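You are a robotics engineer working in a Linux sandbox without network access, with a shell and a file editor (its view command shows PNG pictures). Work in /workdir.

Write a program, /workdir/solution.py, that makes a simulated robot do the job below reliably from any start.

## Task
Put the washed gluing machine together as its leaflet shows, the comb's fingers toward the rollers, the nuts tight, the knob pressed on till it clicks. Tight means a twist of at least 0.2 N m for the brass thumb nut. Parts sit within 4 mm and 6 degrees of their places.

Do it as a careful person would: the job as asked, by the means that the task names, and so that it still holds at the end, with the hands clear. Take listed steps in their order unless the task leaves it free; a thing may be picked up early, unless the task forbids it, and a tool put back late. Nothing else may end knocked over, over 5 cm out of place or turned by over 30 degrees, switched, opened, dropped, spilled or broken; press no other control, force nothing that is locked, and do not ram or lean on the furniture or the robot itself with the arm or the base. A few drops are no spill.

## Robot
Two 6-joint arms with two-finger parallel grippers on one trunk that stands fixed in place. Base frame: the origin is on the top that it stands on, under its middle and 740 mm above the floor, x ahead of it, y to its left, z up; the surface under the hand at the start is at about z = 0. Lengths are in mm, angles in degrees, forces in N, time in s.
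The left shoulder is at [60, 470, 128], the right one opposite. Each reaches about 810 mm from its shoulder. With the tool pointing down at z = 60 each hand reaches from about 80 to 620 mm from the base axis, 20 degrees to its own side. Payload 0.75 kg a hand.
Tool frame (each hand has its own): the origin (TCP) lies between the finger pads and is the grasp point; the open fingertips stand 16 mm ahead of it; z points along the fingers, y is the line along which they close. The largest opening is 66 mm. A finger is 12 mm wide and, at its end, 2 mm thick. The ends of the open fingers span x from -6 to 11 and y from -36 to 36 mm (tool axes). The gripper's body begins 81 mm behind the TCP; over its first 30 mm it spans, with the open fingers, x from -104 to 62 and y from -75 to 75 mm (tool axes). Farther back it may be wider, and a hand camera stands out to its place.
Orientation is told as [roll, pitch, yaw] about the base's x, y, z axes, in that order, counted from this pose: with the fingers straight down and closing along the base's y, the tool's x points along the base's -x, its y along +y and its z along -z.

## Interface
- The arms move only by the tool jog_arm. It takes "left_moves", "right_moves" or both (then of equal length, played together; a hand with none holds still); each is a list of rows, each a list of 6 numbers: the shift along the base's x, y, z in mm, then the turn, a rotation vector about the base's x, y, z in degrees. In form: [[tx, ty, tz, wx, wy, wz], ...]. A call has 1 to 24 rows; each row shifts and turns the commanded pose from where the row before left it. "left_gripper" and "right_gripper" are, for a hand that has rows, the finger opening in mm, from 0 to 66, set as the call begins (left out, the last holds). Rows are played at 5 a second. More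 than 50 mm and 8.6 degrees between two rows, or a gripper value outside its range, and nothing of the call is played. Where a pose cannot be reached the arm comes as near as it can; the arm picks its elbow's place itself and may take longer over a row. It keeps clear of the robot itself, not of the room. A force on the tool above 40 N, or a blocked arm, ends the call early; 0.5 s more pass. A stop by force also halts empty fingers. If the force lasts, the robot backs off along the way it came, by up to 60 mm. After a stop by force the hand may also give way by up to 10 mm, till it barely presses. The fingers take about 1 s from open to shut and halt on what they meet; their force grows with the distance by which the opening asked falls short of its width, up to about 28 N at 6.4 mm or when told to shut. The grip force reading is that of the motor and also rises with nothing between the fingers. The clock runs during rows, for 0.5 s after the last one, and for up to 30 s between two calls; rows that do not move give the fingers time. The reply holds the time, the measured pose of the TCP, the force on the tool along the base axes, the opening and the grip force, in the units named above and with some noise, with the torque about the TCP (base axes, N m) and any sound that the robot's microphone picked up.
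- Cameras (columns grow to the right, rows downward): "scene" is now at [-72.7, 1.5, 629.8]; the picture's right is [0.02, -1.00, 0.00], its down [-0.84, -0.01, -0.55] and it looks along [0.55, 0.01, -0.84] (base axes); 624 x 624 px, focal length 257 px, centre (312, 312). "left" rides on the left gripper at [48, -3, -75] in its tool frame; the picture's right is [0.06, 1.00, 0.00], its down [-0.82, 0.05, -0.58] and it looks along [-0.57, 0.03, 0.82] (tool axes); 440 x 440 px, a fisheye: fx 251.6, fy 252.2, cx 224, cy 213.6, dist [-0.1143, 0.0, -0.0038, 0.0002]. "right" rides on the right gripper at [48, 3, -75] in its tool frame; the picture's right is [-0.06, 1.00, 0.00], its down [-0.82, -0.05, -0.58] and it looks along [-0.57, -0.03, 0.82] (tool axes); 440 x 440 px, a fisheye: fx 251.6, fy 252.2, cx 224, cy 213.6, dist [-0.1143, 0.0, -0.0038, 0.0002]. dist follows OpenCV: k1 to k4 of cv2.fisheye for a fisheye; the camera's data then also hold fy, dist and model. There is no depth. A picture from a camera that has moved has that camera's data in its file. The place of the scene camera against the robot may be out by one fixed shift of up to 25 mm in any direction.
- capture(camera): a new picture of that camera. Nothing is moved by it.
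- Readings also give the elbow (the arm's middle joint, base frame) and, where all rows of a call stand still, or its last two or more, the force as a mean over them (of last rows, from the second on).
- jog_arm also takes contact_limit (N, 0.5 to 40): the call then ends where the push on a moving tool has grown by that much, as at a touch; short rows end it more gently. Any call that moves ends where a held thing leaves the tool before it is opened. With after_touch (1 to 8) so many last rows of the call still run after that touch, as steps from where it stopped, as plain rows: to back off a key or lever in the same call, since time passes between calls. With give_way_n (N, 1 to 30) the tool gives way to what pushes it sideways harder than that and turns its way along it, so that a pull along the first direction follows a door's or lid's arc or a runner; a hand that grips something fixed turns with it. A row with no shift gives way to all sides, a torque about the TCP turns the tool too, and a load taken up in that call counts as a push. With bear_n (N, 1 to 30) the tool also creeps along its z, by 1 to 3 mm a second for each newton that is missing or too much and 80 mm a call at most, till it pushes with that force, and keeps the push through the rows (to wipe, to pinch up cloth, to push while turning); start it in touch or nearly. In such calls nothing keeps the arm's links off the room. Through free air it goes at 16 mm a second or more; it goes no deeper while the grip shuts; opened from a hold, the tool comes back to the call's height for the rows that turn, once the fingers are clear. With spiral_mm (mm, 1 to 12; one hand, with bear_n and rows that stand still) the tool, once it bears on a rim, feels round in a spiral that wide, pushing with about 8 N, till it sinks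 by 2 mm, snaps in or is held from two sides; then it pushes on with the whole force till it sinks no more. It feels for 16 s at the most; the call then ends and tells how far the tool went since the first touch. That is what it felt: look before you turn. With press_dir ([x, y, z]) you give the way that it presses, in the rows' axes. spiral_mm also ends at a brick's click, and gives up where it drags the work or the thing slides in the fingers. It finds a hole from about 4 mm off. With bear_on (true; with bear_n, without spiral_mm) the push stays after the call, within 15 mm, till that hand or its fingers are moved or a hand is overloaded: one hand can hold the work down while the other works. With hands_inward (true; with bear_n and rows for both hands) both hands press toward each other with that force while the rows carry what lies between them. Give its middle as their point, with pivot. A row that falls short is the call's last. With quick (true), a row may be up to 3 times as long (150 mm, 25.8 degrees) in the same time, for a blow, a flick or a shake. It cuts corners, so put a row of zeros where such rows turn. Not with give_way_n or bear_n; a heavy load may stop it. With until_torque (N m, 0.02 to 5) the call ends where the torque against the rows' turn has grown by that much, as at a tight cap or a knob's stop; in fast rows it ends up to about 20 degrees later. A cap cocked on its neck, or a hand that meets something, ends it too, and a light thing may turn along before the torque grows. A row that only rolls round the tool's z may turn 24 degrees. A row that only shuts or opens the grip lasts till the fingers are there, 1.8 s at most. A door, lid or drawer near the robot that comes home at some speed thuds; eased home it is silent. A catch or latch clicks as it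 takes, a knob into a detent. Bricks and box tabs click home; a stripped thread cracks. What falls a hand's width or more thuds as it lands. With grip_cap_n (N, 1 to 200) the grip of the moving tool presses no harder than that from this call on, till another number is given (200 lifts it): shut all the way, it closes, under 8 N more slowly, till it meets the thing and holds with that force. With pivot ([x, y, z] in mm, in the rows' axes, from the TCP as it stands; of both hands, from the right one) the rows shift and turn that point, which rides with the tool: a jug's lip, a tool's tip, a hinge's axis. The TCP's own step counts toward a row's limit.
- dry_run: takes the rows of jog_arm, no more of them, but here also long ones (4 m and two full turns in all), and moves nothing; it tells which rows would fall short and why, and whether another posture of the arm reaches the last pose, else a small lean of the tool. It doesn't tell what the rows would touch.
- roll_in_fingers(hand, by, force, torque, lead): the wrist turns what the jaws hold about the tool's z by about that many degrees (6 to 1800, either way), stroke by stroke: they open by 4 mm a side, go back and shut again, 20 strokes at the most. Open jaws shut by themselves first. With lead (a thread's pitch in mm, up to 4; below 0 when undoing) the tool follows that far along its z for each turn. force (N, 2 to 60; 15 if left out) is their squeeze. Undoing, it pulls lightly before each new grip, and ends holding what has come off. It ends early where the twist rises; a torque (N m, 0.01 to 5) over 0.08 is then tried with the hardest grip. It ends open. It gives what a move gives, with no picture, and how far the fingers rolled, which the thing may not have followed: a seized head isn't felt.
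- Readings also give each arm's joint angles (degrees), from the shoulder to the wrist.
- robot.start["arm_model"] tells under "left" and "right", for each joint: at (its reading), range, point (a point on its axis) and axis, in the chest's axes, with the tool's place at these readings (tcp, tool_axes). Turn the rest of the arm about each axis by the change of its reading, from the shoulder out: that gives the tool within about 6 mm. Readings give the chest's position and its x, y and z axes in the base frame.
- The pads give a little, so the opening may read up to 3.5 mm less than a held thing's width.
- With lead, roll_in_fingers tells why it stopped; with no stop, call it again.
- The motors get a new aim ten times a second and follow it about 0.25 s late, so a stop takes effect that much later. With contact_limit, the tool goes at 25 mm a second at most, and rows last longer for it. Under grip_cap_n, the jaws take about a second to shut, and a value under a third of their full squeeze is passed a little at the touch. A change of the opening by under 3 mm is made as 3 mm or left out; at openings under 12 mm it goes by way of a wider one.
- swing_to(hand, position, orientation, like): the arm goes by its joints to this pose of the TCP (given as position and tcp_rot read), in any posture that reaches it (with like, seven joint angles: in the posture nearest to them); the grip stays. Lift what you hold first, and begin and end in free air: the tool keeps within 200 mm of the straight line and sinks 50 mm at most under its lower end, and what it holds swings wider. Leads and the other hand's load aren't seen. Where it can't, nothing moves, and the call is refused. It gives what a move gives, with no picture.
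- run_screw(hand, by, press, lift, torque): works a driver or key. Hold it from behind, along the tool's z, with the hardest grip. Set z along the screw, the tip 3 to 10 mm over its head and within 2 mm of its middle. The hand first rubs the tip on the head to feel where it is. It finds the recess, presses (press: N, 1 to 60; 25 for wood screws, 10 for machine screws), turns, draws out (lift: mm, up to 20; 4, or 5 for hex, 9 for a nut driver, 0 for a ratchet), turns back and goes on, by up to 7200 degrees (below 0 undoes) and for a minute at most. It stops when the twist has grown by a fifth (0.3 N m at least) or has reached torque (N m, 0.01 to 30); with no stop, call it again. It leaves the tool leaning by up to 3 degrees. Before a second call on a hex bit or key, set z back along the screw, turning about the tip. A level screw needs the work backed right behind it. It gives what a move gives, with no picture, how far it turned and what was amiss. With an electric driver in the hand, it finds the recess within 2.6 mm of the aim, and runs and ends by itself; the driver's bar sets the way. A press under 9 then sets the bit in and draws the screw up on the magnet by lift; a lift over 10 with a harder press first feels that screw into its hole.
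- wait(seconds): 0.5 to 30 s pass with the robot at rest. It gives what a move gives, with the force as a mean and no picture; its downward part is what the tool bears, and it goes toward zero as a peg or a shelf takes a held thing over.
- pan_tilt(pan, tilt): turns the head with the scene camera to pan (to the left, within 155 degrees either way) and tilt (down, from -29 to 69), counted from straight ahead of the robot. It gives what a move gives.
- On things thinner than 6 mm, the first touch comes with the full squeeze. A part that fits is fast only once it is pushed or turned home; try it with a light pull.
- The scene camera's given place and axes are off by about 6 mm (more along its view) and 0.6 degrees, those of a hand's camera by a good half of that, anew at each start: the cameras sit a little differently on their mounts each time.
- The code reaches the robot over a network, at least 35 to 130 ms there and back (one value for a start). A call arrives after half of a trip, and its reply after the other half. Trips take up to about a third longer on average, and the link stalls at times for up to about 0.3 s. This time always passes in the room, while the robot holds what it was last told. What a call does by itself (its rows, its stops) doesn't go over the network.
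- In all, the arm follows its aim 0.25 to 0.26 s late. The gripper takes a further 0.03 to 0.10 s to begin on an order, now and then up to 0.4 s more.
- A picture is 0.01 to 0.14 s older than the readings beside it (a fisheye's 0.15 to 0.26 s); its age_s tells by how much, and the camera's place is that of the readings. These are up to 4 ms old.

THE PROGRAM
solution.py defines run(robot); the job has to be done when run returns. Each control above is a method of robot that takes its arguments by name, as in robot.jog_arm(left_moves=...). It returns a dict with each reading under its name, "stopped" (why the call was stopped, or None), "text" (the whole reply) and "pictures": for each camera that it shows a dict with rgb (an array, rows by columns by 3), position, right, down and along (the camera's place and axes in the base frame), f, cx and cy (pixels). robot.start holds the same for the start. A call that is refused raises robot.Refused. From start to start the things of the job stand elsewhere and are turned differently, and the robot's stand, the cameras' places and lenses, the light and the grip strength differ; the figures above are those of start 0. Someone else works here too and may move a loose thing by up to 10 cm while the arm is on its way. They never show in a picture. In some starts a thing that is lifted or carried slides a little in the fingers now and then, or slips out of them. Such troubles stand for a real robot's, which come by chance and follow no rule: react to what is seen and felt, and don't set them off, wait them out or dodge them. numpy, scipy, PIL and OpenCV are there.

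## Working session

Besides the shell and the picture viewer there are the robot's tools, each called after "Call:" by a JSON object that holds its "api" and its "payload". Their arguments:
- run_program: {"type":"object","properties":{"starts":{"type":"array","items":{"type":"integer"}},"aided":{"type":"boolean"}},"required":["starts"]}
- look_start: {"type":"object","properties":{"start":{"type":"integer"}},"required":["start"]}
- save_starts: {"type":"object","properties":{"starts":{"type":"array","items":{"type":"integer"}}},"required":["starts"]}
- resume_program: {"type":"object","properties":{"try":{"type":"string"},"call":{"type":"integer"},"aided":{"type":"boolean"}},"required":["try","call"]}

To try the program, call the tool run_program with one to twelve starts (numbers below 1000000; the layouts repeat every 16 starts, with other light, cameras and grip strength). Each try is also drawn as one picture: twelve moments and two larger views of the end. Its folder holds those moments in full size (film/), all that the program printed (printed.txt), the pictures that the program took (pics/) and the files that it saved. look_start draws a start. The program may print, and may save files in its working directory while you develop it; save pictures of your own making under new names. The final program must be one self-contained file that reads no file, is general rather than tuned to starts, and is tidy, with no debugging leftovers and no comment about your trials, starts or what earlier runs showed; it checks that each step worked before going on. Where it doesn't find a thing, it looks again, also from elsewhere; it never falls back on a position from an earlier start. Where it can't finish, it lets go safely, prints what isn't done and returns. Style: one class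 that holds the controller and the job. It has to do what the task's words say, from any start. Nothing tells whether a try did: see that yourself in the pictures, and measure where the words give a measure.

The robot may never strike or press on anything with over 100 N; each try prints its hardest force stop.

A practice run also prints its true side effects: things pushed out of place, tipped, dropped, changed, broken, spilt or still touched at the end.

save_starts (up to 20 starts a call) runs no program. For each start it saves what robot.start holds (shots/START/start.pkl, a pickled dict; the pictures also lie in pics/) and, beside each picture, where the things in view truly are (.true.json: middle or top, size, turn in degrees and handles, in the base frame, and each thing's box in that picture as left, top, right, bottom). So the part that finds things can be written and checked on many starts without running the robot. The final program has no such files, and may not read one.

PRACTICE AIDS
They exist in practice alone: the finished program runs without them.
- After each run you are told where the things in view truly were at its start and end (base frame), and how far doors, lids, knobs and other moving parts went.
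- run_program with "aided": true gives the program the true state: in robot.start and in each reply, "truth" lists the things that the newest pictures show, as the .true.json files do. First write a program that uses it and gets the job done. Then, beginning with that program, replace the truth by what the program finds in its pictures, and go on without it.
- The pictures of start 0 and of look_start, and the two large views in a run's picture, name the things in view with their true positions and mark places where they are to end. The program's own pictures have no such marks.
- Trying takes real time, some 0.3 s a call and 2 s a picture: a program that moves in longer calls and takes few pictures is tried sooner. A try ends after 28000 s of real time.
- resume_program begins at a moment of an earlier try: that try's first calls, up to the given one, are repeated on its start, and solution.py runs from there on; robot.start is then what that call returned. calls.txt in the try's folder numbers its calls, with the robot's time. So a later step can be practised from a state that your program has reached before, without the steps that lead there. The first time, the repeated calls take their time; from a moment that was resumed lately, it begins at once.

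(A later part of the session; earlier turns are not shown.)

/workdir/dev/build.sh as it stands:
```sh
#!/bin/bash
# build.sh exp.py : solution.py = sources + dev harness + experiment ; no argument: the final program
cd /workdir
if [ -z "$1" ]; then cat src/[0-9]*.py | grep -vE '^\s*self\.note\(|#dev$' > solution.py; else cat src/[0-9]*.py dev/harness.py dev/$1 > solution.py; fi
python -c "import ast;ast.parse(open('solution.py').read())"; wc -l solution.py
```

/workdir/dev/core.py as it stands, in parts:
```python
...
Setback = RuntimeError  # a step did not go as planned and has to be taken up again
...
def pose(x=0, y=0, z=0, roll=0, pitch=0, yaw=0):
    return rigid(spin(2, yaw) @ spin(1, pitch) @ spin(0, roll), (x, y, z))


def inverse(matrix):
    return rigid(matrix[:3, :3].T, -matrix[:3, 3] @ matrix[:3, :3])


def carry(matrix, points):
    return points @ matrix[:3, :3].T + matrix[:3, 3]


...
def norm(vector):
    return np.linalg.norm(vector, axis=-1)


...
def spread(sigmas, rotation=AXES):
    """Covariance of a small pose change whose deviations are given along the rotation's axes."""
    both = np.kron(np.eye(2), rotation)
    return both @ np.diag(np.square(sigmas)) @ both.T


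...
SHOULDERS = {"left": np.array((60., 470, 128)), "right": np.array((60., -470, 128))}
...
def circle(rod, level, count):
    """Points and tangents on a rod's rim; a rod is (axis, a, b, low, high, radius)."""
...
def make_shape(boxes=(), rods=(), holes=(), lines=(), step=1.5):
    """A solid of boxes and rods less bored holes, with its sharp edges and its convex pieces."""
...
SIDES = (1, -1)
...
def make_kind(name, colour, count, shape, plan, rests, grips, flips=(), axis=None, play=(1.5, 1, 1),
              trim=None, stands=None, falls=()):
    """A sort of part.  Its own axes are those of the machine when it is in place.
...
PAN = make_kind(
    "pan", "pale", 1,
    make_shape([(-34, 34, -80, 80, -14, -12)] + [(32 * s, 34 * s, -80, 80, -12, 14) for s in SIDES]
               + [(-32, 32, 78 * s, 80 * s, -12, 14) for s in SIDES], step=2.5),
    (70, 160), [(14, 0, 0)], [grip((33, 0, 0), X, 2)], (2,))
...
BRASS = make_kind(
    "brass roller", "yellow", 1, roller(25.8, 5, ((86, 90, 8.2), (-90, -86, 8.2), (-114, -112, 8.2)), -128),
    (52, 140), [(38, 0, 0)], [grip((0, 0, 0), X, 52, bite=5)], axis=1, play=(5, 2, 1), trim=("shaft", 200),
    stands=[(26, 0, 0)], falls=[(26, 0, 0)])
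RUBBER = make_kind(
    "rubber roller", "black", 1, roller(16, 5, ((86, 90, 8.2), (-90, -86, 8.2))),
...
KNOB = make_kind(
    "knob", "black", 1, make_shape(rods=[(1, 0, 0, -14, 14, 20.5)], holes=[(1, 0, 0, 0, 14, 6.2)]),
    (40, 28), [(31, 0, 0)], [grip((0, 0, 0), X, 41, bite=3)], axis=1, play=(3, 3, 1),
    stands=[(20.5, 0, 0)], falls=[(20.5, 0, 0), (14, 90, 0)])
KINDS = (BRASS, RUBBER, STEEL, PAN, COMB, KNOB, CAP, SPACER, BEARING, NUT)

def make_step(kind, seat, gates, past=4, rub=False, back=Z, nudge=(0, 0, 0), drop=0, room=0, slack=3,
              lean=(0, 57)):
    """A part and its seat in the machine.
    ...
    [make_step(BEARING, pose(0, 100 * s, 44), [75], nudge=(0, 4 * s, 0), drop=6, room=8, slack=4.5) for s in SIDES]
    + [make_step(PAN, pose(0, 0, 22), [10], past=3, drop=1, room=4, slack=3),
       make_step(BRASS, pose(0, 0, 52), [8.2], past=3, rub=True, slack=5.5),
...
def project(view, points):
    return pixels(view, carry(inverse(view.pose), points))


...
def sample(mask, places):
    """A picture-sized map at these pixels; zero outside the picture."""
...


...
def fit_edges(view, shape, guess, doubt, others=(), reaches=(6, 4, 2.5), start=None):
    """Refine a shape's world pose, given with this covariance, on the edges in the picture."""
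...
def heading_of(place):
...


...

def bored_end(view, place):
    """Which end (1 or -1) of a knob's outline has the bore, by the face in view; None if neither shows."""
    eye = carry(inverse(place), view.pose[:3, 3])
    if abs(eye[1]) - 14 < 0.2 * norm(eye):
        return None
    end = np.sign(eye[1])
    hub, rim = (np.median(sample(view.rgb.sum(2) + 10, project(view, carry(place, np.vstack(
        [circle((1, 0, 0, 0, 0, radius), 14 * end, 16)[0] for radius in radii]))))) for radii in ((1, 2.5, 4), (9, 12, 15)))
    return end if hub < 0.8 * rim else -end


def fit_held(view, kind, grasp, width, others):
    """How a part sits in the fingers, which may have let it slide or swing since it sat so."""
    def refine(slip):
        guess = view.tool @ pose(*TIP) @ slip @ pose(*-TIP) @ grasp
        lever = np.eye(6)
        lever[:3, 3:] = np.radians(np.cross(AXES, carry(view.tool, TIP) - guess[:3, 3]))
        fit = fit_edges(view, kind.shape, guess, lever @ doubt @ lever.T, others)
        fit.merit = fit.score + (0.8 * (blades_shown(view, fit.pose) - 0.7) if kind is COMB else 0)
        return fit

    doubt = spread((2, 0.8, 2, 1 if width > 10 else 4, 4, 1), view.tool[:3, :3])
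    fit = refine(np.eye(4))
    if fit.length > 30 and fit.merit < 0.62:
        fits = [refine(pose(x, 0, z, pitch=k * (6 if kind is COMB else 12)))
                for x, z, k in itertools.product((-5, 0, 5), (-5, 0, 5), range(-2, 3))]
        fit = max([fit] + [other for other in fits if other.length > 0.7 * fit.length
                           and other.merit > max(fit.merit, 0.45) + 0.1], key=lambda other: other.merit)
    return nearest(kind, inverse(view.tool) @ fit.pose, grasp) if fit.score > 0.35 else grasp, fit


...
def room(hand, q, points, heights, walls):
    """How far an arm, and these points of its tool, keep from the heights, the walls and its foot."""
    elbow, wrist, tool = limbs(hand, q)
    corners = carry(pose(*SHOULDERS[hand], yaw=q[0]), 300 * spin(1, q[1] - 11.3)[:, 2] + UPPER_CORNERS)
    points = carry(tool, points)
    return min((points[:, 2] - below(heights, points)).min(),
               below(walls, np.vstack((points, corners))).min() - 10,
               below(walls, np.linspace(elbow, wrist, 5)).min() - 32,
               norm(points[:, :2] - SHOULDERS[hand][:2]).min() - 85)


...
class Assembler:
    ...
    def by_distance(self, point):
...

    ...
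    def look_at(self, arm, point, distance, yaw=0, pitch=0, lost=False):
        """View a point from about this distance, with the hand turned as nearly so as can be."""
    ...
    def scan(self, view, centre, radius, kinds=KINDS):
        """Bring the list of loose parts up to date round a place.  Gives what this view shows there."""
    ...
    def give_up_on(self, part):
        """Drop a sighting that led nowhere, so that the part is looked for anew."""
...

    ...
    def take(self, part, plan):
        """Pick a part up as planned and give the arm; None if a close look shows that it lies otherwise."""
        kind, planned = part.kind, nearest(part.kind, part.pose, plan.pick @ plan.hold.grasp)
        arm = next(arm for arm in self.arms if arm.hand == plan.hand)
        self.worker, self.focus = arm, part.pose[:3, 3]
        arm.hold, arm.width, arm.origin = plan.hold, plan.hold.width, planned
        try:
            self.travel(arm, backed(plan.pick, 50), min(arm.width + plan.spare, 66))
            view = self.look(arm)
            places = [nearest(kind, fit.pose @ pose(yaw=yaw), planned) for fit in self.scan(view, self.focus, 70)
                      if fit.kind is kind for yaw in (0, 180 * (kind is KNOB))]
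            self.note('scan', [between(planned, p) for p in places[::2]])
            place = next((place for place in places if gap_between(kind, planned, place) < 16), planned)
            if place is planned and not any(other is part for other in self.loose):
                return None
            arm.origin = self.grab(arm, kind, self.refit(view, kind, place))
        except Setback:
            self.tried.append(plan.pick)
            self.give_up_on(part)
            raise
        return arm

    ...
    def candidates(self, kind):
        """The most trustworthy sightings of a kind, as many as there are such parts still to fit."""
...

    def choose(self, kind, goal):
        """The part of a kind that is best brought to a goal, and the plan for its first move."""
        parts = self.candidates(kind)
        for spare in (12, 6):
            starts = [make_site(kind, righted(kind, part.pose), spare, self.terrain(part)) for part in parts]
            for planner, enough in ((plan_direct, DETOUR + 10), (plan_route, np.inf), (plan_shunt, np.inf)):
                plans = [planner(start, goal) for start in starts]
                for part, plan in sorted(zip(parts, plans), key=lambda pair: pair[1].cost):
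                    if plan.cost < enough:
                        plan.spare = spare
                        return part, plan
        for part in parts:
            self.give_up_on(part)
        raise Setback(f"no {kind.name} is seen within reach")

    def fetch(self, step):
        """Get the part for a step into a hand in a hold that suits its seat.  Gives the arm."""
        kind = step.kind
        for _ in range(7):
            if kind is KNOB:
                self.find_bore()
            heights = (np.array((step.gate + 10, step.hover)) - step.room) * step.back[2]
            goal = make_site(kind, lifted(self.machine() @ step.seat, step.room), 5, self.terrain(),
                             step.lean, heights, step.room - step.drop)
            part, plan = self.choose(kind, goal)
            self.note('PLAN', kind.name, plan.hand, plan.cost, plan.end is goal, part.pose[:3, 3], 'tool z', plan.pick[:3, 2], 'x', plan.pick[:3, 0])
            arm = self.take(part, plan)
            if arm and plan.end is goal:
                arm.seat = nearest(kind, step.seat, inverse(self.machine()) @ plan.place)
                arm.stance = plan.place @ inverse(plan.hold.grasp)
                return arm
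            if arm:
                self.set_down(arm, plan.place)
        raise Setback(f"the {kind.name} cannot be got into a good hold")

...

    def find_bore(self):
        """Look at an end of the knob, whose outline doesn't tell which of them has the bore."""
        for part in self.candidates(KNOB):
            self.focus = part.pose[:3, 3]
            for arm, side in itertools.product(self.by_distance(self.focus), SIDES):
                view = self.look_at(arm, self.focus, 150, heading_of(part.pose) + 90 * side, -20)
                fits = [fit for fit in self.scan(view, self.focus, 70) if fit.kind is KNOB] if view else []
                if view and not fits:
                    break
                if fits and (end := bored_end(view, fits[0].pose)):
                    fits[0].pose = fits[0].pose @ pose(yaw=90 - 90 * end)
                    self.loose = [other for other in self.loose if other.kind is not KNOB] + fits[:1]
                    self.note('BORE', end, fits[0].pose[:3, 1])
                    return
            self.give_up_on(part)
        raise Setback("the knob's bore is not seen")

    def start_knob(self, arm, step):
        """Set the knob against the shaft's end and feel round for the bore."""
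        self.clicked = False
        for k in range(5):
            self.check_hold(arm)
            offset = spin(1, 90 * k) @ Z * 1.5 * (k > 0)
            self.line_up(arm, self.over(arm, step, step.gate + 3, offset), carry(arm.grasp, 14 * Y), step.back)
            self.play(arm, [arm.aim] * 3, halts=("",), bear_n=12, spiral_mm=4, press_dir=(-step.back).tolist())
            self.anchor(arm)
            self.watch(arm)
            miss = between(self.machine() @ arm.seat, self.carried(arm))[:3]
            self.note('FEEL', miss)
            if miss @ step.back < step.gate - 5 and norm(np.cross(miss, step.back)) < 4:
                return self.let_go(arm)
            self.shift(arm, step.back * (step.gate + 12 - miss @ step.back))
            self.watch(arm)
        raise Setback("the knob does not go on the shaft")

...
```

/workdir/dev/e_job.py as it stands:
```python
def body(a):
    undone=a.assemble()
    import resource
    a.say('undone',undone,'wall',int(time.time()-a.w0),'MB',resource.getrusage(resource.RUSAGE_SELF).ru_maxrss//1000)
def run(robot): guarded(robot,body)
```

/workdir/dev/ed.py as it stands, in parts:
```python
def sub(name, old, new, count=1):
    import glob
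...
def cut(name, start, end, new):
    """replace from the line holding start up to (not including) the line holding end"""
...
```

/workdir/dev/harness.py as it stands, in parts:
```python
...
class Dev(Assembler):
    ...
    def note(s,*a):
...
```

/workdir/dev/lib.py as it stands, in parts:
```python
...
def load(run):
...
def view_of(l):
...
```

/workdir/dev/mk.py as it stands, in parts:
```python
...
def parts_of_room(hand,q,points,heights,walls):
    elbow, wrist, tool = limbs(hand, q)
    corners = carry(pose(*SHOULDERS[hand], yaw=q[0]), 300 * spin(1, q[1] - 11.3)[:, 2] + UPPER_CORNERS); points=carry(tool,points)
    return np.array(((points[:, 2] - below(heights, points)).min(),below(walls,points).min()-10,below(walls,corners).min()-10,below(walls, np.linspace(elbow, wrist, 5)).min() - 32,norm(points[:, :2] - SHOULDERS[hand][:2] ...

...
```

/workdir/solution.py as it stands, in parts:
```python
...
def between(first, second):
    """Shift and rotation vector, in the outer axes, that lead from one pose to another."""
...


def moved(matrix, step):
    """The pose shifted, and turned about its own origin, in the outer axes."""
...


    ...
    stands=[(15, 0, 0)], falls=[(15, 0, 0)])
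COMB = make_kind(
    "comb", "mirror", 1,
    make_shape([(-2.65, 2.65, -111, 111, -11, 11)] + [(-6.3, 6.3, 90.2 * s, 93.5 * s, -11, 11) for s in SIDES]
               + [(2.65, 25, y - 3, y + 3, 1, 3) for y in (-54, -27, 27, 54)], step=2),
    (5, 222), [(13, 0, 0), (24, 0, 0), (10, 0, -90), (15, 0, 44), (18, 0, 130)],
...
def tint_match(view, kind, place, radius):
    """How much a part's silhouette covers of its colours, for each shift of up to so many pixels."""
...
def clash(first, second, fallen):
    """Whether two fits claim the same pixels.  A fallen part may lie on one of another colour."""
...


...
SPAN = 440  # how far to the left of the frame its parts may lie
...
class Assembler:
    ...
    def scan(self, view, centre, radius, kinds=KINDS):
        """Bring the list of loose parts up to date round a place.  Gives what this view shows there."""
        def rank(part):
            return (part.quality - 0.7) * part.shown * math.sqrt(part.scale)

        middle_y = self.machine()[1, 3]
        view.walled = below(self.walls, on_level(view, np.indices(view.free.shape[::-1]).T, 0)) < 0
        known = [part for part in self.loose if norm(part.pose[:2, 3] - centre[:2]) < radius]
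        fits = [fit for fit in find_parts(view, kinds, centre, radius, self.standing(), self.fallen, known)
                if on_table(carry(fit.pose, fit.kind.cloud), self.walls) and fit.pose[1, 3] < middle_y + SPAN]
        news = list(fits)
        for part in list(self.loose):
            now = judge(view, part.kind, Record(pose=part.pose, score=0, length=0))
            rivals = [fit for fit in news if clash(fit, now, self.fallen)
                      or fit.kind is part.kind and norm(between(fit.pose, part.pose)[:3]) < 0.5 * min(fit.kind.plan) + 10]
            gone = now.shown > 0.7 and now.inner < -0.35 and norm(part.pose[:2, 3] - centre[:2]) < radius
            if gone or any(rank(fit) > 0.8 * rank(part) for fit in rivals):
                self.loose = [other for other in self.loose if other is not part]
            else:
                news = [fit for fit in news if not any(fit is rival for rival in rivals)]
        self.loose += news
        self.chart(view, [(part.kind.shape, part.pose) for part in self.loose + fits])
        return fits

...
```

```bash
cd /workdir; cp -r src src_bak10; cd dev; cat ed.py; python - <<'E'
from ed import *
sub('20','''RUBBER = make_kind(''','''STUB = make_shape(rods=BRASS.shape.rods[-1:] + [(1, 0, 0, -128, -114, 5)], step=1)  # its end for the knob
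RUBBER = make_kind(''')
sub('20','make_step(PAN, pose(0, 0, 22), [10], past=3, drop=1, room=4, slack=3)','make_step(PAN, pose(0, 0, 22), [8], past=3, drop=1, room=4)')
cut('35','def bored_end(view, place):','def fit_held(','''def bore_shown(view, place):
    """Whether the knob's face in view bears out its pose (1) or the reverse (-1); 0 if no face shows."""
    eye = carry(inverse(place), view.pose[:3, 3])
    if abs(eye[1]) - 14 < 0.2 * norm(eye):
        return 0
    end, bright = np.sign(eye[1]), view.rgb.sum(2) + 10
    rings = [np.vstack([circle((1, 0, 0, 0, 0, radius), 14 * end, 16)[0] for radius in radii])
             for radii in ((1, 2.5, 4), (9, 12, 15))]
    hub, rim = (np.median(sample(bright, project(view, carry(place, ring)))) for ring in rings)
    return end if hub < 0.8 * rim else -end


def stub_shown(view, place):
    """How much better the brass roller's stub shows where its pose has it than at the other end."""
    ends = place, place @ pose(yaw=180)
    fits = [fit_edges(view, STUB, end, spread((1, 1, 1, 0.1, 0.1, 0.1)), [(BRASS.shape, other)], (2.5,))
            for end, other in (ends, ends[::-1])]
    return sum(sign * (fit.score - 0.33) * min(fit.length / 12, 1) for sign, fit in zip(SIDES, fits))


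''')
sub('40','''               norm(points[:, :2] - SHOULDERS[hand][:2]).min() - 85)''','''               norm(points[:, :2] - SHOULDERS[hand][:2]).min() - 85, norm(points[:, :2]).min() - 58)''')
sub('40','keep from the heights, the walls and its foot."""','keep from the heights, the walls, its foot and the mast."""')
cut('60','    def find_bore(self):','    def start_knob(','')
sub('60','''    def choose(self, kind, goal):''','''    def find_end(self, kind):
        """Look at the knob or the brass roller so that its ends, which differ little, can be told apart."""
        distance, turn, pitch, shown = (150, 90, -20, bore_shown) if kind is KNOB else (240, 0, 0, stub_shown)
        for part in self.candidates(kind):
            self.focus, best, surety = part.pose[:3, 3], None, 0
            yaw = (heading_of(part.pose) + turn + 90) % 180 - 90
            for arm, back in itertools.product(self.by_distance(self.focus), (0, 180)):
                view = self.look_at(arm, self.focus, distance, yaw + back, pitch)
                fits = [fit for fit in self.scan(view, self.focus, 70) if fit.kind is kind] if view else []
                if fits and abs(lead := shown(view, fits[0].pose)) > surety:
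                    best, surety = fits[0], abs(lead)
                    best.pose = best.pose @ pose(yaw=180 * (lead < 0))
                    self.note('END', lead, best.pose[:3, 1])
                if surety > 0.25 or view and not fits:
                    break
            if best:
                self.loose = [other for other in self.loose if other.kind is not kind] + [best]
                return
            self.give_up_on(part)
        raise Setback(f"the ends of the {kind.name} are not seen")

    def choose(self, kind, goal):''')
sub('60','''            if kind is KNOB:
                self.find_bore()''','''            if kind in ENDED:
                self.find_end(kind)''')
sub('60','for yaw in (0, 180 * (kind is KNOB))]','for yaw in (0, 180 * (kind in ENDED))]')
sub('20','''KINDS = (BRASS,''','''ENDED = (BRASS, KNOB)  # these look much the same either way round, and fit only one way
KINDS = (BRASS,''')
E
cat > t8.py <<'E'
from mk import *
print(STUB.rods)
L=[]
for d in sorted(glob.glob('/workdir/runs/04[0-3]_*')):
    run=d.split('/')[-1]; D=load(run); row=[]
    for i,l in enumerate(D['log'][:26]):
        for n,T,q in l.get('found',[]):
            if n!='brass roller': continue
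            v=view_of(l); s=T[1,1]>0; T=T if s else T@pose(yaw=180)
            row.append('%s%.2f'%('' if s else '!',stub_shown(v,T))); L.append(float(row[-1].strip('!')))
    print(run[4:],' '.join(row),end=' | ')
print(); print(np.sort(L)[:12])
E
python t8.py
```

```text
def sub(name, old, new, count=1):
    import glob
    path=glob.glob(f'/workdir/src/{name}*.py')[0]
    s=open(path).read()
    assert s.count(old)>=1, (path, old[:80])
    assert count==0 or s.count(old)==1, ('ambiguous', path, old[:80])
    open(path,'w').write(s.replace(old,new))
def cut(name, start, end, new):
    """replace from the line holding start up to (not including) the line holding end"""
    import glob
    path=glob.glob(f'/workdir/src/{name}*.py')[0]
    s=open(path).read()
    a=s.index(start); b=s.index(end,a+1) if end else len(s)
    open(path,'w').write(s[:a]+new+s[b:])
[(1, 0, 0, -114, -112, 8.2), (1, 0, 0, -128, -114, 5)]
start69 0.34 !-0.11 0.06 0.53 | start70 0.33 0.66 0.50 0.52 !-0.01 | start71 0.59 0.40 0.47 0.39 | start72 0.33 0.47 0.51 0.38 | start73 0.54 0.36 0.65 0.32 | start75 0.31 0.57 0.36 | start76 0.48 0.26 | start77 0.27 0.37 0.38 0.08 0.46 | start10 0.39 0.56 0.69 | start12 0.53 0.48 | start14 0.45 0.53 0.17 | start15 0.32 0.63 0.21 | start2 0.29 0.71 0.15 0.19 | start3 0.69 0.57 | start5 0.49 !-0.04 0.34 0.70 | start7 0.25 0.54 0.34 0.43 | start74 0.14 0.45 0.59 | start78 0.47 0.59 | start79 0.38 0.73 0.20 | start81 0.26 !0.36 !0.54 | start82 0.15 0.70 0.20 0.10 | start85 0.45 !-0.10 0.19 0.72 | start88 0.38 0.36 0.31 0.14 | start93 0.49 0.33 | start104 0.42 0.41 0.51 0.30 | start83 0.61 0.20 0.48 | start84 0.05 0.12 0.27 0.18 | start86 0.65 0.34 0.18 | start87 0.56 0.21 0.32 | start89 0.58 0.51 0.44 0.67 | start90 !0.30 0.60 0.24 0.52 | start91 0.45 0.64 0.35 0.13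 0.41 0.46 | 
[-0.11 -0.10 -0.04 -0.01  0.05  0.06  0.08  0.10  0.12  0.13  0.14  0.14]
```

```bash
cd /workdir; dev/build.sh; awk 'length>120{print FNR": "length": "$0}' solution.py; python -m pyflakes solution.py 2>&1 | head; grep -n "note\|#dev" solution.py
```

```text
2064 solution.py
779: 126:     points = np.array(list(itertools.product((5, 8, 12, 16, 20, 23), np.add.outer((-54, -27, 27, 54), (-2, 2)).flat, (1, 3))))
791: 139:     fit.shown = len(inner) / max(fit.mask.sum(), 1) * np.mean(sample(view.open | view.covered, project(view, carry(fit.pose, kind.cloud))))
1319: 122:         loop = np.outer((12, 12, 12, 12, 8, 4, 0), back) + np.outer((0, 1, 1, 0, 0, 0, 0), 6 * np.cross(Z, out) - 7 * out)
1329: 129:                 command = moved(command, np.r_[carry(command, point) - carry(moved(command, np.r_[0, 0, 0, turn]), point), turn])
1508: 122:                       or fit.kind is part.kind and norm(between(fit.pose, part.pose)[:3]) < 0.5 * min(fit.kind.plan) + 10]
1521: 127:         spots = np.stack(np.meshgrid(np.arange(0, 640, 30), np.arange(-600, middle_y + SPAN - 20, 30), 10.), -1).reshape(-1, 3)
python3.13: No module named pyflakes
```

```bash
cd /workdir/dev; python - <<'E'
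from ed import *
sub('35','''    points = np.array(list(itertools.product((5, 8, 12, 16, 20, 23), np.add.outer((-54, -27, 27, 54), (-2, 2)).flat, (1, 3))))
''','''    points = np.array(list(itertools.product((5, 8, 12, 16, 20, 23), np.add.outer(BLADES, (-2, 2)).flat, (1, 3))))
''')
sub('20','for y in (-54, -27, 27, 54)], step=2),','for y in BLADES], step=2),')
sub('20','''COMB = make_kind(''','''BLADES = (-54, -27, 27, 54)  # where the comb has its fingers
COMB = make_kind(''')
sub('35','''    fit.shown = len(inner) / max(fit.mask.sum(), 1) * np.mean(sample(view.open | view.covered, project(view, carry(fit.pose, kind.cloud))))
    total = tint_match(view, kind, fit.pose, 0).item()
    fit.merit = (fit.score - 0.3) * fit.length + total / (4 + 4 * scale)
    lowest = carry(fit.pose, kind.cloud)[:, 2].min()
    fit.merit *= np.clip(1.25 + lowest / 20, 0.5, 1)
    fit.inner, fit.ring = total / (len(inner) + 1), np.maximum(ring, 0).sum() / (len(ring) + 1)
    fit.quality = fit.score + min(fit.inner, 0.9) - fit.ring
''','''    cloud, total = carry(fit.pose, kind.cloud), tint_match(view, kind, fit.pose, 0).item()
    framed, lowest = np.mean(sample(view.open | view.covered, project(view, cloud))), cloud[:, 2].min()
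    fit.shown, fit.inner = len(inner) / max(fit.mask.sum(), 1) * framed, total / (len(inner) + 1)
    fit.merit = ((fit.score - 0.3) * fit.length + total / (4 + 4 * scale)) * np.clip(1.25 + lowest / 20, 0.5, 1)
    fit.quality = fit.score + min(fit.inner, 0.9) - np.maximum(ring, 0).sum() / (len(ring) + 1)
''')
sub('50','''        loop = np.outer((12, 12, 12, 12, 8, 4, 0), back) + np.outer((0, 1, 1, 0, 0, 0, 0), 6 * np.cross(Z, out) - 7 * out)
''','''        aside = 6 * np.cross(Z, out) - 7 * out
        loop = np.outer((12, 12, 12, 12, 8, 4, 0), back) + np.outer((0, 1, 1, 0, 0, 0, 0), aside)
''')
sub('50','''                command = moved(command, np.r_[carry(command, point) - carry(moved(command, np.r_[0, 0, 0, turn]), point), turn])
''','''                swing = carry(moved(command, np.r_[0, 0, 0, turn]), point) - carry(command, point)
                command = moved(command, np.r_[-swing, turn])
''')
sub('50','''            rivals = [fit for fit in news if clash(fit, now, self.fallen)
                      or fit.kind is part.kind and norm(between(fit.pose, part.pose)[:3]) < 0.5 * min(fit.kind.plan) + 10]
''','''            rivals = [fit for fit in news if clash(fit, now, self.fallen) or fit.kind is part.kind
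                      and norm(fit.pose[:3, 3] - part.pose[:3, 3]) < 0.5 * min(fit.kind.plan) + 10]
''')
sub('50','''        spots = np.stack(np.meshgrid(np.arange(0, 640, 30), np.arange(-600, middle_y + SPAN - 20, 30), 10.), -1).reshape(-1, 3)
''','''        ticks = np.arange(0, 640, 30), np.arange(-600, middle_y + SPAN - 20, 30), 10.
        spots = np.stack(np.meshgrid(*ticks), -1).reshape(-1, 3)
''')
E
cd ..; dev/build.sh; awk 'length>120{print FNR": "length": "$0}' solution.py; python - <<'E'
import ast,re,collections
src=open('/workdir/solution.py').read(); t=ast.parse(src)
names=collections.Counter(); attrs_load=collections.Counter(); attrs_store=collections.Counter(); kw=collections.Counter()
for n in ast.walk(t):
    if isinstance(n,ast.Name) and isinstance(n.ctx,ast.Load): names[n.id]+=1
    if isinstance(n,ast.Attribute): (attrs_load if isinstance(n.ctx,ast.Load) else attrs_store)[n.attr]+=1
    if isinstance(n,ast.Call) and getattr(n.func,'id','')=='Record':
        for k in n.keywords: attrs_store[k.arg]+=1
for n in t.body:
    if isinstance(n,ast.FunctionDef) and not names[n.name]: print('unused fn',n.name)
    if isinstance(n,ast.Assign):
        for x in ast.walk(n):
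            if isinstance(x,ast.Name) and isinstance(x.ctx,ast.Store) and not names[x.id]: print('unused',x.id)
    if isinstance(n,ast.ClassDef):
        for f in n.body:
            if isinstance(f,ast.FunctionDef) and not attrs_load[f.name]: print('unused method',f.name)
print('attrs never read',[a for a in attrs_store if not attrs_load[a]])
for f in ast.walk(t):
    if isinstance(f,ast.FunctionDef):
        st={x.id for x in ast.walk(f) if isinstance(x,ast.Name) and isinstance(x.ctx,ast.Store)}|{a.arg for a in f.args.args}
        ld={x.id for x in ast.walk(f) if isinstance(x,ast.Name) and isinstance(x.ctx,ast.Load)}
        if st-ld-{'_','self'}: print(f.name,st-ld-{'_','self'})
E
```

```text
2066 solution.py
unused method __init__
unused fn run
attrs never read []
```

```bash
cd /workdir; dev/build.sh e_job.py
```

```text
2194 solution.py
```

Call:
{"api": "run_program", "payload": {"starts": [200,201,202,203,204,205,206,207]}}

```text
start 200: the program ran to its end; ended at 2670 s after 1286 calls; force stops 0; side effects: none; picture: runs/044_start200/film.png
truly, at the start (base frame, mm): 
truly, at the end (base frame, mm): glue pan middle [200.0, -1.0, 22.0], turned -90.0 degrees; bronze half bearing middle [200.0, 100.0, 44.0], turned 90.0 degrees; white spacer block middle [200.0, 100.0, 73.0], turned -90.0 degrees; bronze half bearing middle [200.0, -100.0, 102.0], turned -90.0 degrees; black cap bar middle [200.0, 100.0, 117.0], turned -90.0 degrees; white spacer block middle [200.0, -100.0, 73.0], turned 90.0 degrees; bronze half bearing middle [200.0, 100.0, 102.0], turned 90.0 degrees; black cap bar middle [200.0, -100.0, 117.0], turned -89.0 degrees; brass glue roller middle [200.0, -6.0, 52.0], turned -180.0 degrees; rubber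 feed roller middle [200.0, -1.0, 94.0], turned 180.0 degrees; steel metering roller middle [242.0, 1.0, 52.0], turned 180.0 degrees; pick-off comb middle [163.0, 1.0, 67.0], turned -90.0 degrees; brass thumb nut middle [225.0, 100.0, 130.0], turned 34.0 degrees; brass thumb nut middle [175.0, -100.0, 130.0], turned -10.0 degrees; brass thumb nut middle [175.0, 100.0, 130.0], turned -123.0 degrees; brass thumb nut middle [225.0, -100.0, 130.0], turned 135.0 degrees
[57 192s cpu84] comb:3 [200.00   2.00]
Setback: the right arm was halted: it would meet the robot's body.
Setback: the right arm was halted: it would meet the robot's body.
Setback: the right arm was halted: it would meet the robot's body.
Setback: the right arm was halted: it would meet the robot's body.
Setback: the nut has swung round in the fingers.
[1286 2670s cpu576] undone [] wall 2773 MB 368

start 201: the program ran to its end; ended at 1932 s after 1000 calls; force stops 0; side effects: none; picture: runs/044_start201/film.png
truly, at the start (base frame, mm): glue pan middle [462.0, -3.0, 14.0], turned -77.0 degrees; bronze half bearing middle [373.0, -411.0, 8.0], turned -31.0 degrees; white spacer block middle [122.0, -335.0, 21.0], turned -129.0 degrees; bronze half bearing middle [230.0, -333.0, 8.0], turned -91.0 degrees; black cap bar middle [395.0, -215.0, 6.0], turned 73.0 degrees; bronze half bearing middle [133.0, -149.0, 8.0], turned 142.0 degrees; white spacer block middle [183.0, -119.0, 21.0], turned 158.0 degrees; bronze half bearing middle [288.0, -413.0, 8.0], turned -61.0 degrees; black cap bar middle [242.0, -507.0, 6.0], turned -47.0 degrees; brass glue roller middle [244.0, 253.0, 38.0], turned -165.0 degrees; rubber feed roller middle [309.0, 278.0, 28.0], turned -165.0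 degrees; steel metering roller middle [367.0, 294.0, 27.0], turned -165.0 degrees; pick-off comb middle [435.0, 312.0, 23.0], turned -75.0 degrees; brass thumb nut middle [352.0, -333.0, 7.0], turned -21.0 degrees; brass thumb nut middle [416.0, -350.0, 7.0], turned -36.0 degrees; brass thumb nut middle [440.0, -411.0, 7.0], turned 124.0 degrees
truly, at the end (base frame, mm): glue pan middle [300.0, -49.0, 22.0], turned -89.0 degrees; bronze half bearing middle [300.0, 50.0, 44.0], turned 90.0 degrees; white spacer block middle [300.0, -150.0, 73.0], turned 90.0 degrees; bronze half bearing middle [300.0, -150.0, 102.0], turned -90.0 degrees; black cap bar middle [299.0, -150.0, 117.0], turned 90.0 degrees; white spacer block middle [300.0, 50.0, 73.0], turned -90.0 degrees; bronze half bearing middle [300.0, 50.0, 102.0], turned 90.0 degrees; black cap bar middle [300.0, 50.0, 117.0], turned 90.0 degrees; brass glue roller middle [300.0, -56.0, 52.0], turned -180.0 degrees; rubber feed roller middle [300.0, -49.0, 94.0], turned 0.0 degrees; steel metering roller middle [342.0, -51.0, 52.0], turned 0.0 degrees; pick-off comb middle [262.0, -50.0, 67.0], turned -90.0 degrees; brass thumb nut middle [325.0, -150.0, 130.0], turned 0.0 degrees; brass thumb nut middle [275.0, 50.0, 130.0], turned 14.0 degrees; brass thumb nut middle [275.0, -150.0, 130.0], turned -179.0 degrees; brass thumb nut middle [325.0, 50.0, 130.0], turned 123.0 degrees
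[52 160s cpu63] complete [300.00 -48.00]
Setback: no steel roller is seen within reach.
Setback: the knob slipped out of the right hand.
[1000 1931s cpu261] undone [] wall 1960 MB 366

start 202: the program ran to its end; ended at 1489 s after 837 calls; force stops 0; side effects: none; picture: runs/044_start202/film.png
truly, at the start (base frame, mm): 
truly, at the end (base frame, mm): glue pan middle [300.0, -150.0, 22.0], turned -90.0 degrees; bronze half bearing middle [300.0, -50.0, 44.0], turned 90.0 degrees; white spacer block middle [300.0, -250.0, 73.0], turned -90.0 degrees; bronze half bearing middle [300.0, -250.0, 102.0], turned -90.0 degrees; black cap bar middle [301.0, -50.0, 117.0], turned 90.0 degrees; bronze half bearing middle [300.0, -250.0, 44.0], turned 90.0 degrees; white spacer block middle [300.0, -50.0, 73.0], turned -90.0 degrees; bronze half bearing middle [300.0, -50.0, 102.0], turned -90.0 degrees; black cap bar middle [300.0, -250.0, 117.0], turned -90.0 degrees; brass glue roller middle [300.0, -156.0, 52.0], turned -180.0 degrees; rubber feed roller middle [300.0, -148.0, 94.0], turned 0.0 degrees; steel metering roller middle [342.0, -150.0, 52.0], turned 0.0 degrees; pick-off comb middle [262.0, -151.0, 67.0], turned -90.0 degrees; brass thumb nut middle [275.0, -250.0, 130.0], turned 95.0 degrees; brass thumb nut middle [275.0, -50.0, 130.0], turned -89.0 degrees; brass thumb nut middle [325.0, -50.0, 130.0], turned 98.0 degrees
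[57 182s cpu78] complete [ 298.00 -147.00]
[837 1489s cpu183] undone [] wall 1581 MB 316

start 203: the program ran to its end; ended at 2338 s after 1145 calls; force stops 0; side effects: none; picture: runs/044_start203/film.png
truly, at the start (base frame, mm): glue pan middle [441.0, -44.0, 14.0], turned 92.0 degrees; bronze half bearing middle [305.0, -264.0, 8.0], turned 111.0 degrees; white spacer block middle [235.0, -444.0, 21.0], turned 75.0 degrees; bronze half bearing middle [223.0, -347.0, 8.0], turned -74.0 degrees; black cap bar middle [191.0, -58.0, 6.0], turned -26.0 degrees; bronze half bearing middle [289.0, -364.0, 8.0], turned -155.0 degrees; white spacer block middle [471.0, -400.0, 21.0], turned 135.0 degrees; bronze half bearing middle [149.0, -344.0, 8.0], turned -86.0 degrees; black cap bar middle [408.0, -494.0, 6.0], turned -149.0 degrees; brass glue roller middle [160.0, 172.0, 38.0], turned -164.0 degrees; rubber feed roller middle [224.0, 199.0, 28.0], turned -164.0 degrees; steel metering roller middle [282.0, 216.0, 27.0], turned -164.0 degrees; pick-off comb middle [499.0, 183.0, 11.0], turned -93.0 degrees; brass thumb nut middle [116.0, -133.0, 7.0], turned 25.0 degrees; brass thumb nut middle [537.0, -439.0, 7.0], turned 9.0 degrees; brass thumb nut middle [487.0, -157.0, 7.0], turned 22.0 degrees
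truly, at the end (base frame, mm): glue pan middle [301.0, -49.0, 22.0], turned 90.0 degrees; bronze half bearing middle [300.0, 50.0, 44.0], turned -90.0 degrees; white spacer block middle [300.0, -150.0, 73.0], turned 90.0 degrees; bronze half bearing middle [300.0, 50.0, 102.0], turned 90.0 degrees; black cap bar middle [300.0, 49.0, 117.0], turned 90.0 degrees; white spacer block middle [300.0, 50.0, 73.0], turned 90.0 degrees; bronze half bearing middle [300.0, -150.0, 102.0], turned -90.0 degrees; black cap bar middle [301.0, -150.0, 117.0], turned -90.0 degrees; brass glue roller middle [300.0, -56.0, 52.0], turned 0.0 degrees; rubber feed roller middle [300.0, -51.0, 94.0], turned 0.0 degrees; steel metering roller middle [342.0, -51.0, 52.0], turned -180.0 degrees; pick-off comb middle [263.0, -50.0, 67.0], turned -90.0 degrees; brass thumb nut middle [325.0, 50.0, 130.0], turned 27.0 degrees; brass thumb nut middle [275.0, 50.0, 130.0], turned 88.0 degrees; brass thumb nut middle [275.0, -150.0, 130.0], turned -81.0 degrees; brass thumb nut middle [325.0, -150.0, 130.0], turned 16.0 degrees
[53 173s cpu72] complete [300.00 -51.00]
Setback: the comb does not lie where it was seen.
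Setback: the right arm was halted: it would meet the robot's body.
Setback: the right arm was halted: it would meet the robot's body.
Setback: the right arm was halted: it would meet the robot's body.
[1145 2338s cpu394] undone [] wall 2346 MB 376

start 204: the program ran to its end; ended at 639 s after 276 calls; force stops 0; side effects: none; picture: runs/044_start204/film.png
truly, at the start (base frame, mm): 
truly, at the end (base frame, mm): 
[60 224s cpu102] complete [200.00 -51.00]
Setback: no free way for the right arm.
Setback: no free way for the right arm.
Setback: no free way for the right arm.
Setback: no free way for the right arm.
Setback: no free way for the right arm.
Setback: no free way for the right arm.
Setback: no free way for the right arm.
Setback: no free way for the right arm.
Setback: no free way for the right arm.
Setback: no free way for the right arm.
[276 639s cpu208] undone [0, 1, 2, 3, 4, 5, 6, 7, 8, 9, 10, 11, 12, 13, 14, 15, 16, 17] wall 905 MB 333

start 205: the program ran to its end; ended at 1884 s after 970 calls; force stops 0; side effects: none; picture: runs/044_start205/film.png
truly, at the start (base frame, mm): 
truly, at the end (base frame, mm): glue pan middle [301.0, -1.0, 22.0], turned -90.0 degrees; white spacer block middle [300.0, -100.0, 73.0], turned -90.0 degrees; bronze half bearing middle [300.0, -100.0, 102.0], turned -90.0 degrees; black cap bar middle [300.0, -100.0, 117.0], turned -90.0 degrees; bronze half bearing middle [300.0, 100.0, 44.0], turned 90.0 degrees; white spacer block middle [300.0, 100.0, 73.0], turned -90.0 degrees; bronze half bearing middle [300.0, 100.0, 102.0], turned 90.0 degrees; black cap bar middle [300.0, 100.0, 117.0], turned -90.0 degrees; brass glue roller middle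 [300.0, -7.0, 52.0], turned -180.0 degrees; rubber feed roller middle [301.0, 0.0, 94.0], turned -180.0 degrees; steel metering roller middle [342.0, 0.0, 52.0], turned 0.0 degrees; pick-off comb middle [263.0, 0.0, 67.0], turned -90.0 degrees; brass thumb nut middle [275.0, 100.0, 130.0], turned 63.0 degrees; brass thumb nut middle [325.0, 100.0, 130.0], turned -162.0 degrees; brass thumb nut middle [325.0, -100.0, 130.0], turned 39.0 degrees; brass thumb nut middle [275.0, -100.0, 130.0], turned -179.0 degrees
[59 197s cpu84] complete [296.00  -3.00]
Setback: the cap bar slipped out of the right hand.
[970 1884s cpu296] undone [] wall 1993 MB 361

start 206: the program ran to its end; ended at 1721 s after 914 calls; force stops 0; side effects: none; picture: runs/044_start206/film.png
truly, at the start (base frame, mm): glue pan middle [362.0, -109.0, 14.0], turned 103.0 degrees; bronze half bearing middle [101.0, -326.0, 8.0], turned -40.0 degrees; white spacer block middle [268.0, -544.0, 21.0], turned -92.0 degrees; bronze half bearing middle [21.0, -292.0, 8.0], turned -89.0 degrees; black cap bar middle [199.0, -318.0, 6.0], turned 10.0 degrees; bronze half bearing middle [514.0, -420.0, 8.0], turned -150.0 degrees; white spacer block middle [203.0, -236.0, 21.0], turned 41.0 degrees; bronze half bearing middle [235.0, -446.0, 8.0], turned -85.0 degrees; black cap bar middle [240.0, -397.0, 6.0], turned -82.0 degrees; brass glue roller middle [145.0, 218.0, 38.0], turned -164.0 degrees; rubber feed roller middle [210.0, 245.0, 28.0], turned -164.0 degrees; steel metering roller middle [267.0, 262.0, 27.0], turned -164.0 degrees; pick-off comb middle [403.0, 299.0, 19.0], turned 6.0 degrees; brass thumb nut middle [28.0, -224.0, 7.0], turned 136.0 degrees; brass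 thumb nut middle [367.0, -480.0, 7.0], turned -18.0 degrees; brass thumb nut middle [150.0, -357.0, 7.0], turned -89.0 degrees
truly, at the end (base frame, mm): glue pan middle [200.0, -50.0, 22.0], turned 90.0 degrees; white spacer block middle [200.0, 50.0, 73.0], turned 90.0 degrees; bronze half bearing middle [200.0, -150.0, 102.0], turned 90.0 degrees; black cap bar middle [200.0, -150.0, 117.0], turned -91.0 degrees; bronze half bearing middle [200.0, 51.0, 44.0], turned 90.0 degrees; white spacer block middle [200.0, -150.0, 73.0], turned -90.0 degrees; bronze half bearing middle [200.0, 50.0, 102.0], turned 90.0 degrees; black cap bar middle [200.0, 50.0, 117.0], turned 90.0 degrees; brass glue roller middle [200.0, -56.0, 52.0], turned -180.0 degrees; rubber feed roller middle [201.0, -50.0, 94.0], turned 180.0 degrees; steel metering roller middle [242.0, -51.0, 52.0], turned 180.0 degrees; pick-off comb middle [163.0, -51.0, 67.0], turned -90.0 degrees; brass thumb nut middle [225.0, 50.0, 130.0], turned 45.0 degrees; brass thumb nut middle [175.0, 50.0, 130.0], turned 45.0 degrees; brass thumb nut middle [175.0, -150.0, 130.0], turned -101.0 degrees; brass thumb nut middle [225.0, -150.0, 130.0], turned 13.0 degrees
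[54 177s cpu79] complete [200.00 -49.00]
Setback: the right arm was halted: it would meet the robot's body.
[914 1721s cpu255] undone [] wall 1867 MB 356

start 207: the program ran to its end; ended at 2230 s after 1128 calls; force stops 1, the hardest at 40 N; side effects: none; picture: runs/044_start207/film.png
truly, at the start (base frame, mm): glue pan middle [463.0, -14.0, 14.0], turned 80.0 degrees; bronze half bearing middle [393.0, -222.0, 8.0], turned -94.0 degrees; white spacer block middle [437.0, -305.0, 21.0], turned -47.0 degrees; bronze half bearing middle [326.0, -251.0, 8.0], turned -89.0 degrees; black cap bar middle [166.0, -11.0, 6.0], turned 154.0 degrees; bronze half bearing middle [328.0, -462.0, 8.0], turned -121.0 degrees; white spacer block middle [532.0, -407.0, 21.0], turned 76.0 degrees; bronze half bearing middle [298.0, -337.0, 8.0], turned -87.0 degrees; black cap bar middle [185.0, -309.0, 6.0], turned 145.0 degrees; brass glue roller middle [139.0, 206.0, 38.0], turned -176.0 degrees; rubber feed roller middle [208.0, 219.0, 28.0], turned -176.0 degrees; steel metering roller middle [268.0, 223.0, 27.0], turned -176.0 degrees; pick-off comb middle [363.0, 213.0, 11.0], turned 97.0 degrees; brass thumb nut middle [258.0, -548.0, 7.0], turned -73.0 degrees; brass thumb nut middle [85.0, -109.0, 7.0], turned -52.0 degrees; brass thumb nut middle [529.0, -327.0, 7.0], turned -52.0 degrees
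truly, at the end (base frame, mm): glue pan middle [301.0, -49.0, 22.0], turned 90.0 degrees; bronze half bearing middle [300.0, 50.0, 44.0], turned 90.0 degrees; white spacer block middle [300.0, 50.0, 73.0], turned -90.0 degrees; bronze half bearing middle [300.0, 50.0, 102.0], turned -90.0 degrees; black cap bar middle [300.0, 50.0, 117.0], turned -90.0 degrees; bronze half bearing middle [300.0, -150.0, 102.0], turned -90.0 degrees; white spacer block middle [300.0, -150.0, 73.0], turned 90.0 degrees; black cap bar middle [300.0, -150.0, 117.0], turned 90.0 degrees; brass glue roller middle [299.0, -57.0, 52.0], turned 0.0 degrees; rubber feed roller middle [300.0, -49.0, 94.0], turned 0.0 degrees; steel metering roller middle [342.0, -51.0, 52.0], turned 180.0 degrees; pick-off comb middle [263.0, -50.0, 67.0], turned -90.0 degrees; brass thumb nut middle [325.0, -150.0, 130.0], turned 44.0 degrees; brass thumb nut middle [325.0, 50.0, 130.0], turned -115.0 degrees; brass thumb nut middle [275.0, -150.0, 130.0], turned 67.0 degrees; brass thumb nut middle [275.0, 50.0, 130.0], turned -61.0 degrees
[59 195s cpu81] complete [298.00 -46.00]
Setback: no bearing is seen within reach.
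Setback: the left arm was halted: stopped in row 1 (left hand): the force on the tool passed its limit at 40 N (the readings are from after the stop); the commanded pose is now the measured one.
[1128 2230s cpu493] undone [] wall 2450 MB 342
```

```bash
cd /workdir/dev; cut -c1-250 ../runs/044_start204/notes.txt | grep -E "CENSUS|PLAN|SETBACK|TEXT" | head -12; for r in 200 203 206; do grep -B8 "halted: it would meet" ../runs/044_start$r/notes.txt | grep -E "PLAN|TEXT|SETBACK" | sed -E 's/ +/ /g; s/out of reach, approached as far as the arm can//; s/the arm would meet the robot.s body//; s/the right arm was halted: it would meet the robot.s body//' | cut -c1-170 ; done
```

```text
[60 224s L26] CENSUS bea(42,-244,1.6) bea(77,-80,1.6) beav(250,-372,1.6) beav(175,-267,1.6) bra(45,201,1.5) cap(240,-456,1.5) cap(305,-275,1.5) com(293,233,1.7) kno(314,-193,1.5) nut(49,-348,1.5) nut(357,-524,1.7) nut(377,-459,1.7) nut(328,-358,1.7) 
[60 224s L26] PLAN bearing right 7.23 True [  42.34 -243.51    7.77] tool z [ 0.09 -0.13 -0.99] x [ 0.52 -0.84  0.16]
[71 248s L29] SETBACK no free way for the right arm do:2056 mount:1841 approach:1773 travel:1414
[83 270s L33] PLAN bearing right 3.37 True [  44.36 -243.04    7.09] tool z [ 0.08 -0.15 -0.99] x [ 0.52 -0.84  0.17]
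[92 288s L36] SETBACK no free way for the right arm do:2056 mount:1841 approach:1773 travel:1414
[104 310s L40] PLAN bearing right 3.39 True [  44.55 -242.96    7.28] tool z [ 0.09 -0.14 -0.99] x [ 0.51 -0.84  0.17]
[113 327s L43] SETBACK no free way for the right arm do:2056 mount:1841 approach:1773 travel:1414
[125 350s L47] PLAN bearing right 3.39 True [  44.02 -241.63    6.89] tool z [ 0.07 -0.15 -0.99] x [ 0.51 -0.84  0.16]
[134 367s L50] SETBACK no free way for the right arm do:2056 mount:1841 approach:1773 travel:1414
[146 390s L54] PLAN bearing right 3.43 True [  44.34 -241.66    7.68] tool z [ 0.07 -0.15 -0.99] x [ 0.52 -0.84  0.16]
[156 410s L57] SETBACK no free way for the right arm do:2056 mount:1841 approach:1773 travel:1414
[169 434s L61] PLAN bearing right 3.42 True [  44.50 -240.31    7.24] tool z [ 0.09 -0.14 -0.99] x [ 0.52 -0.84  0.17]
[109 313s L40] PLAN bearing right 5.42 True [ 202.55 -402.68 7.74] tool z [-0.22 0.22 -0.95] x [-0.69 0.65 0.31]
[117 333s L42] TEXT [ 1.47 4.19 1.44 1.43 -4.23 -1.42] ["right hand : row 3 (row 3: ; short by 4.0 mm and 0.0 degrees)"]
[117 333s L42] SETBACK  do:2056 fetch:1744 take:1650 grab:1621 shift:1313 trace:1308 play:2182 play:1275
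[121 339s L43] PLAN bearing right 9.86 True [ 200.32 -405.37 9.54] tool z [-0.24 0.22 -0.95] x [ 0.67 -0.67 -0.33]
[127 356s L44] TEXT [ 0.11 1.46 1.12 0.58 -2.53 -0.16] ["right hand : row 2 (row 2: ; short by 6.0 mm and 0.0 degrees)"]
[127 356s L44] SETBACK  do:2056 fetch:1744 take:1650 grab:1611 line_up:1335 play:2182 play:1275
[132 367s L45] PLAN bearing right 14.97 True [ 200.42 -405.09 9.86] tool z [-0.23 0.23 -0.94] x [-0.67 0.67 0.33]
[138 381s L47] TEXT [ 1.26 1.83 2.03 1.64 -4.01 -1.43] ["right hand : row 2 (row 2: ; short by 3.0 mm and 0.0 degrees)"]
[138 381s L47] SETBACK  do:2056 fetch:1744 take:1650 grab:1621 shift:1313 trace:1308 play:2182 play:1275
[191 547s L70] PLAN bearing right 18.56 True [ 199.96 -405.56 6.77] tool z [-0.23 0.22 -0.95] x [ 0.67 -0.67 -0.32]
[196 562s L71] TEXT [ 0.19 2.53 1.14 0.96 -3.91 -1.02] ["right hand : row 2 (row 2: ; short by 6.0 mm and 0.0 degrees)"]
[196 562s L71] SETBACK  do:2056 fetch:1744 take:1650 grab:1611 line_up:1335 play:2182 play:1275
[382 840s L114] PLAN bearing right 17.39 False [ 145.81 -344.06 7.28] tool z [-0.17 0.02 -0.99] x [-0.98 -0.06 0.16]
[389 863s L116] TEXT [ 0.41 3.12 1.65 1.06 -4.12 -0.83] ["right hand : row 3 (row 3: ; short by 4.0 mm and 0.0 degrees)"]
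[389 863s L116] SETBACK  do:2056 fetch:1744 take:1650 grab:1621 shift:1313 trace:1308 play:2182 play:1275
[393 869s L117] PLAN bearing right 19.69 False [ 146.17 -345.27 7.57] tool z [-0.15 -0.01 -0.99] x [ 0.99 0.06 -0.15]
[399 900s L118] TEXT [-0.32 2.22 0.86 0.30 -4.13 -0.31] ["right hand : row 2 (row 2: ; short by 4.0 mm and 0.0 degrees)"]
[399 900s L118] SETBACK  do:2056 fetch:1744 take:1650 grab:1611 line_up:1335 play:2182 play:1275
[404 918s L119] PLAN bearing right 25.38 False [ 146.62 -343.87 10.46] tool z [-0.14 -0.05 -0.99] x [-0.99 -0.06 0.15]
[411 942s L121] TEXT [ 0.33 1.30 2.45 0.55 -4.60 -0.92] ["right hand : row 2 (row 2: ; short by 4.0 mm and 0.0 degrees)"]
[411 942s L121] SETBACK  do:2056 fetch:1744 take:1650 grab:1621 shift:1313 trace:1308 play:2182 play:1275
[753 1432s L173] PLAN nut right 19.0 False [ 149.05 -356.80 5.61] tool z [-0.15 -0.04 -0.99] x [-0.95 -0.26 0.15]
[756 1442s L174] TEXT [-3.52 2.17 3.44 1.83 -6.33 -2.77] ["right hand : row 4 (row 4: ; short by 4.0 mm and 0.0 degrees)"]
[756 1442s L174] SETBACK  do:2056 fetch:1744 take:1650 grab:1609 glide:1303 follow:1296 play:2182 play:1275
```

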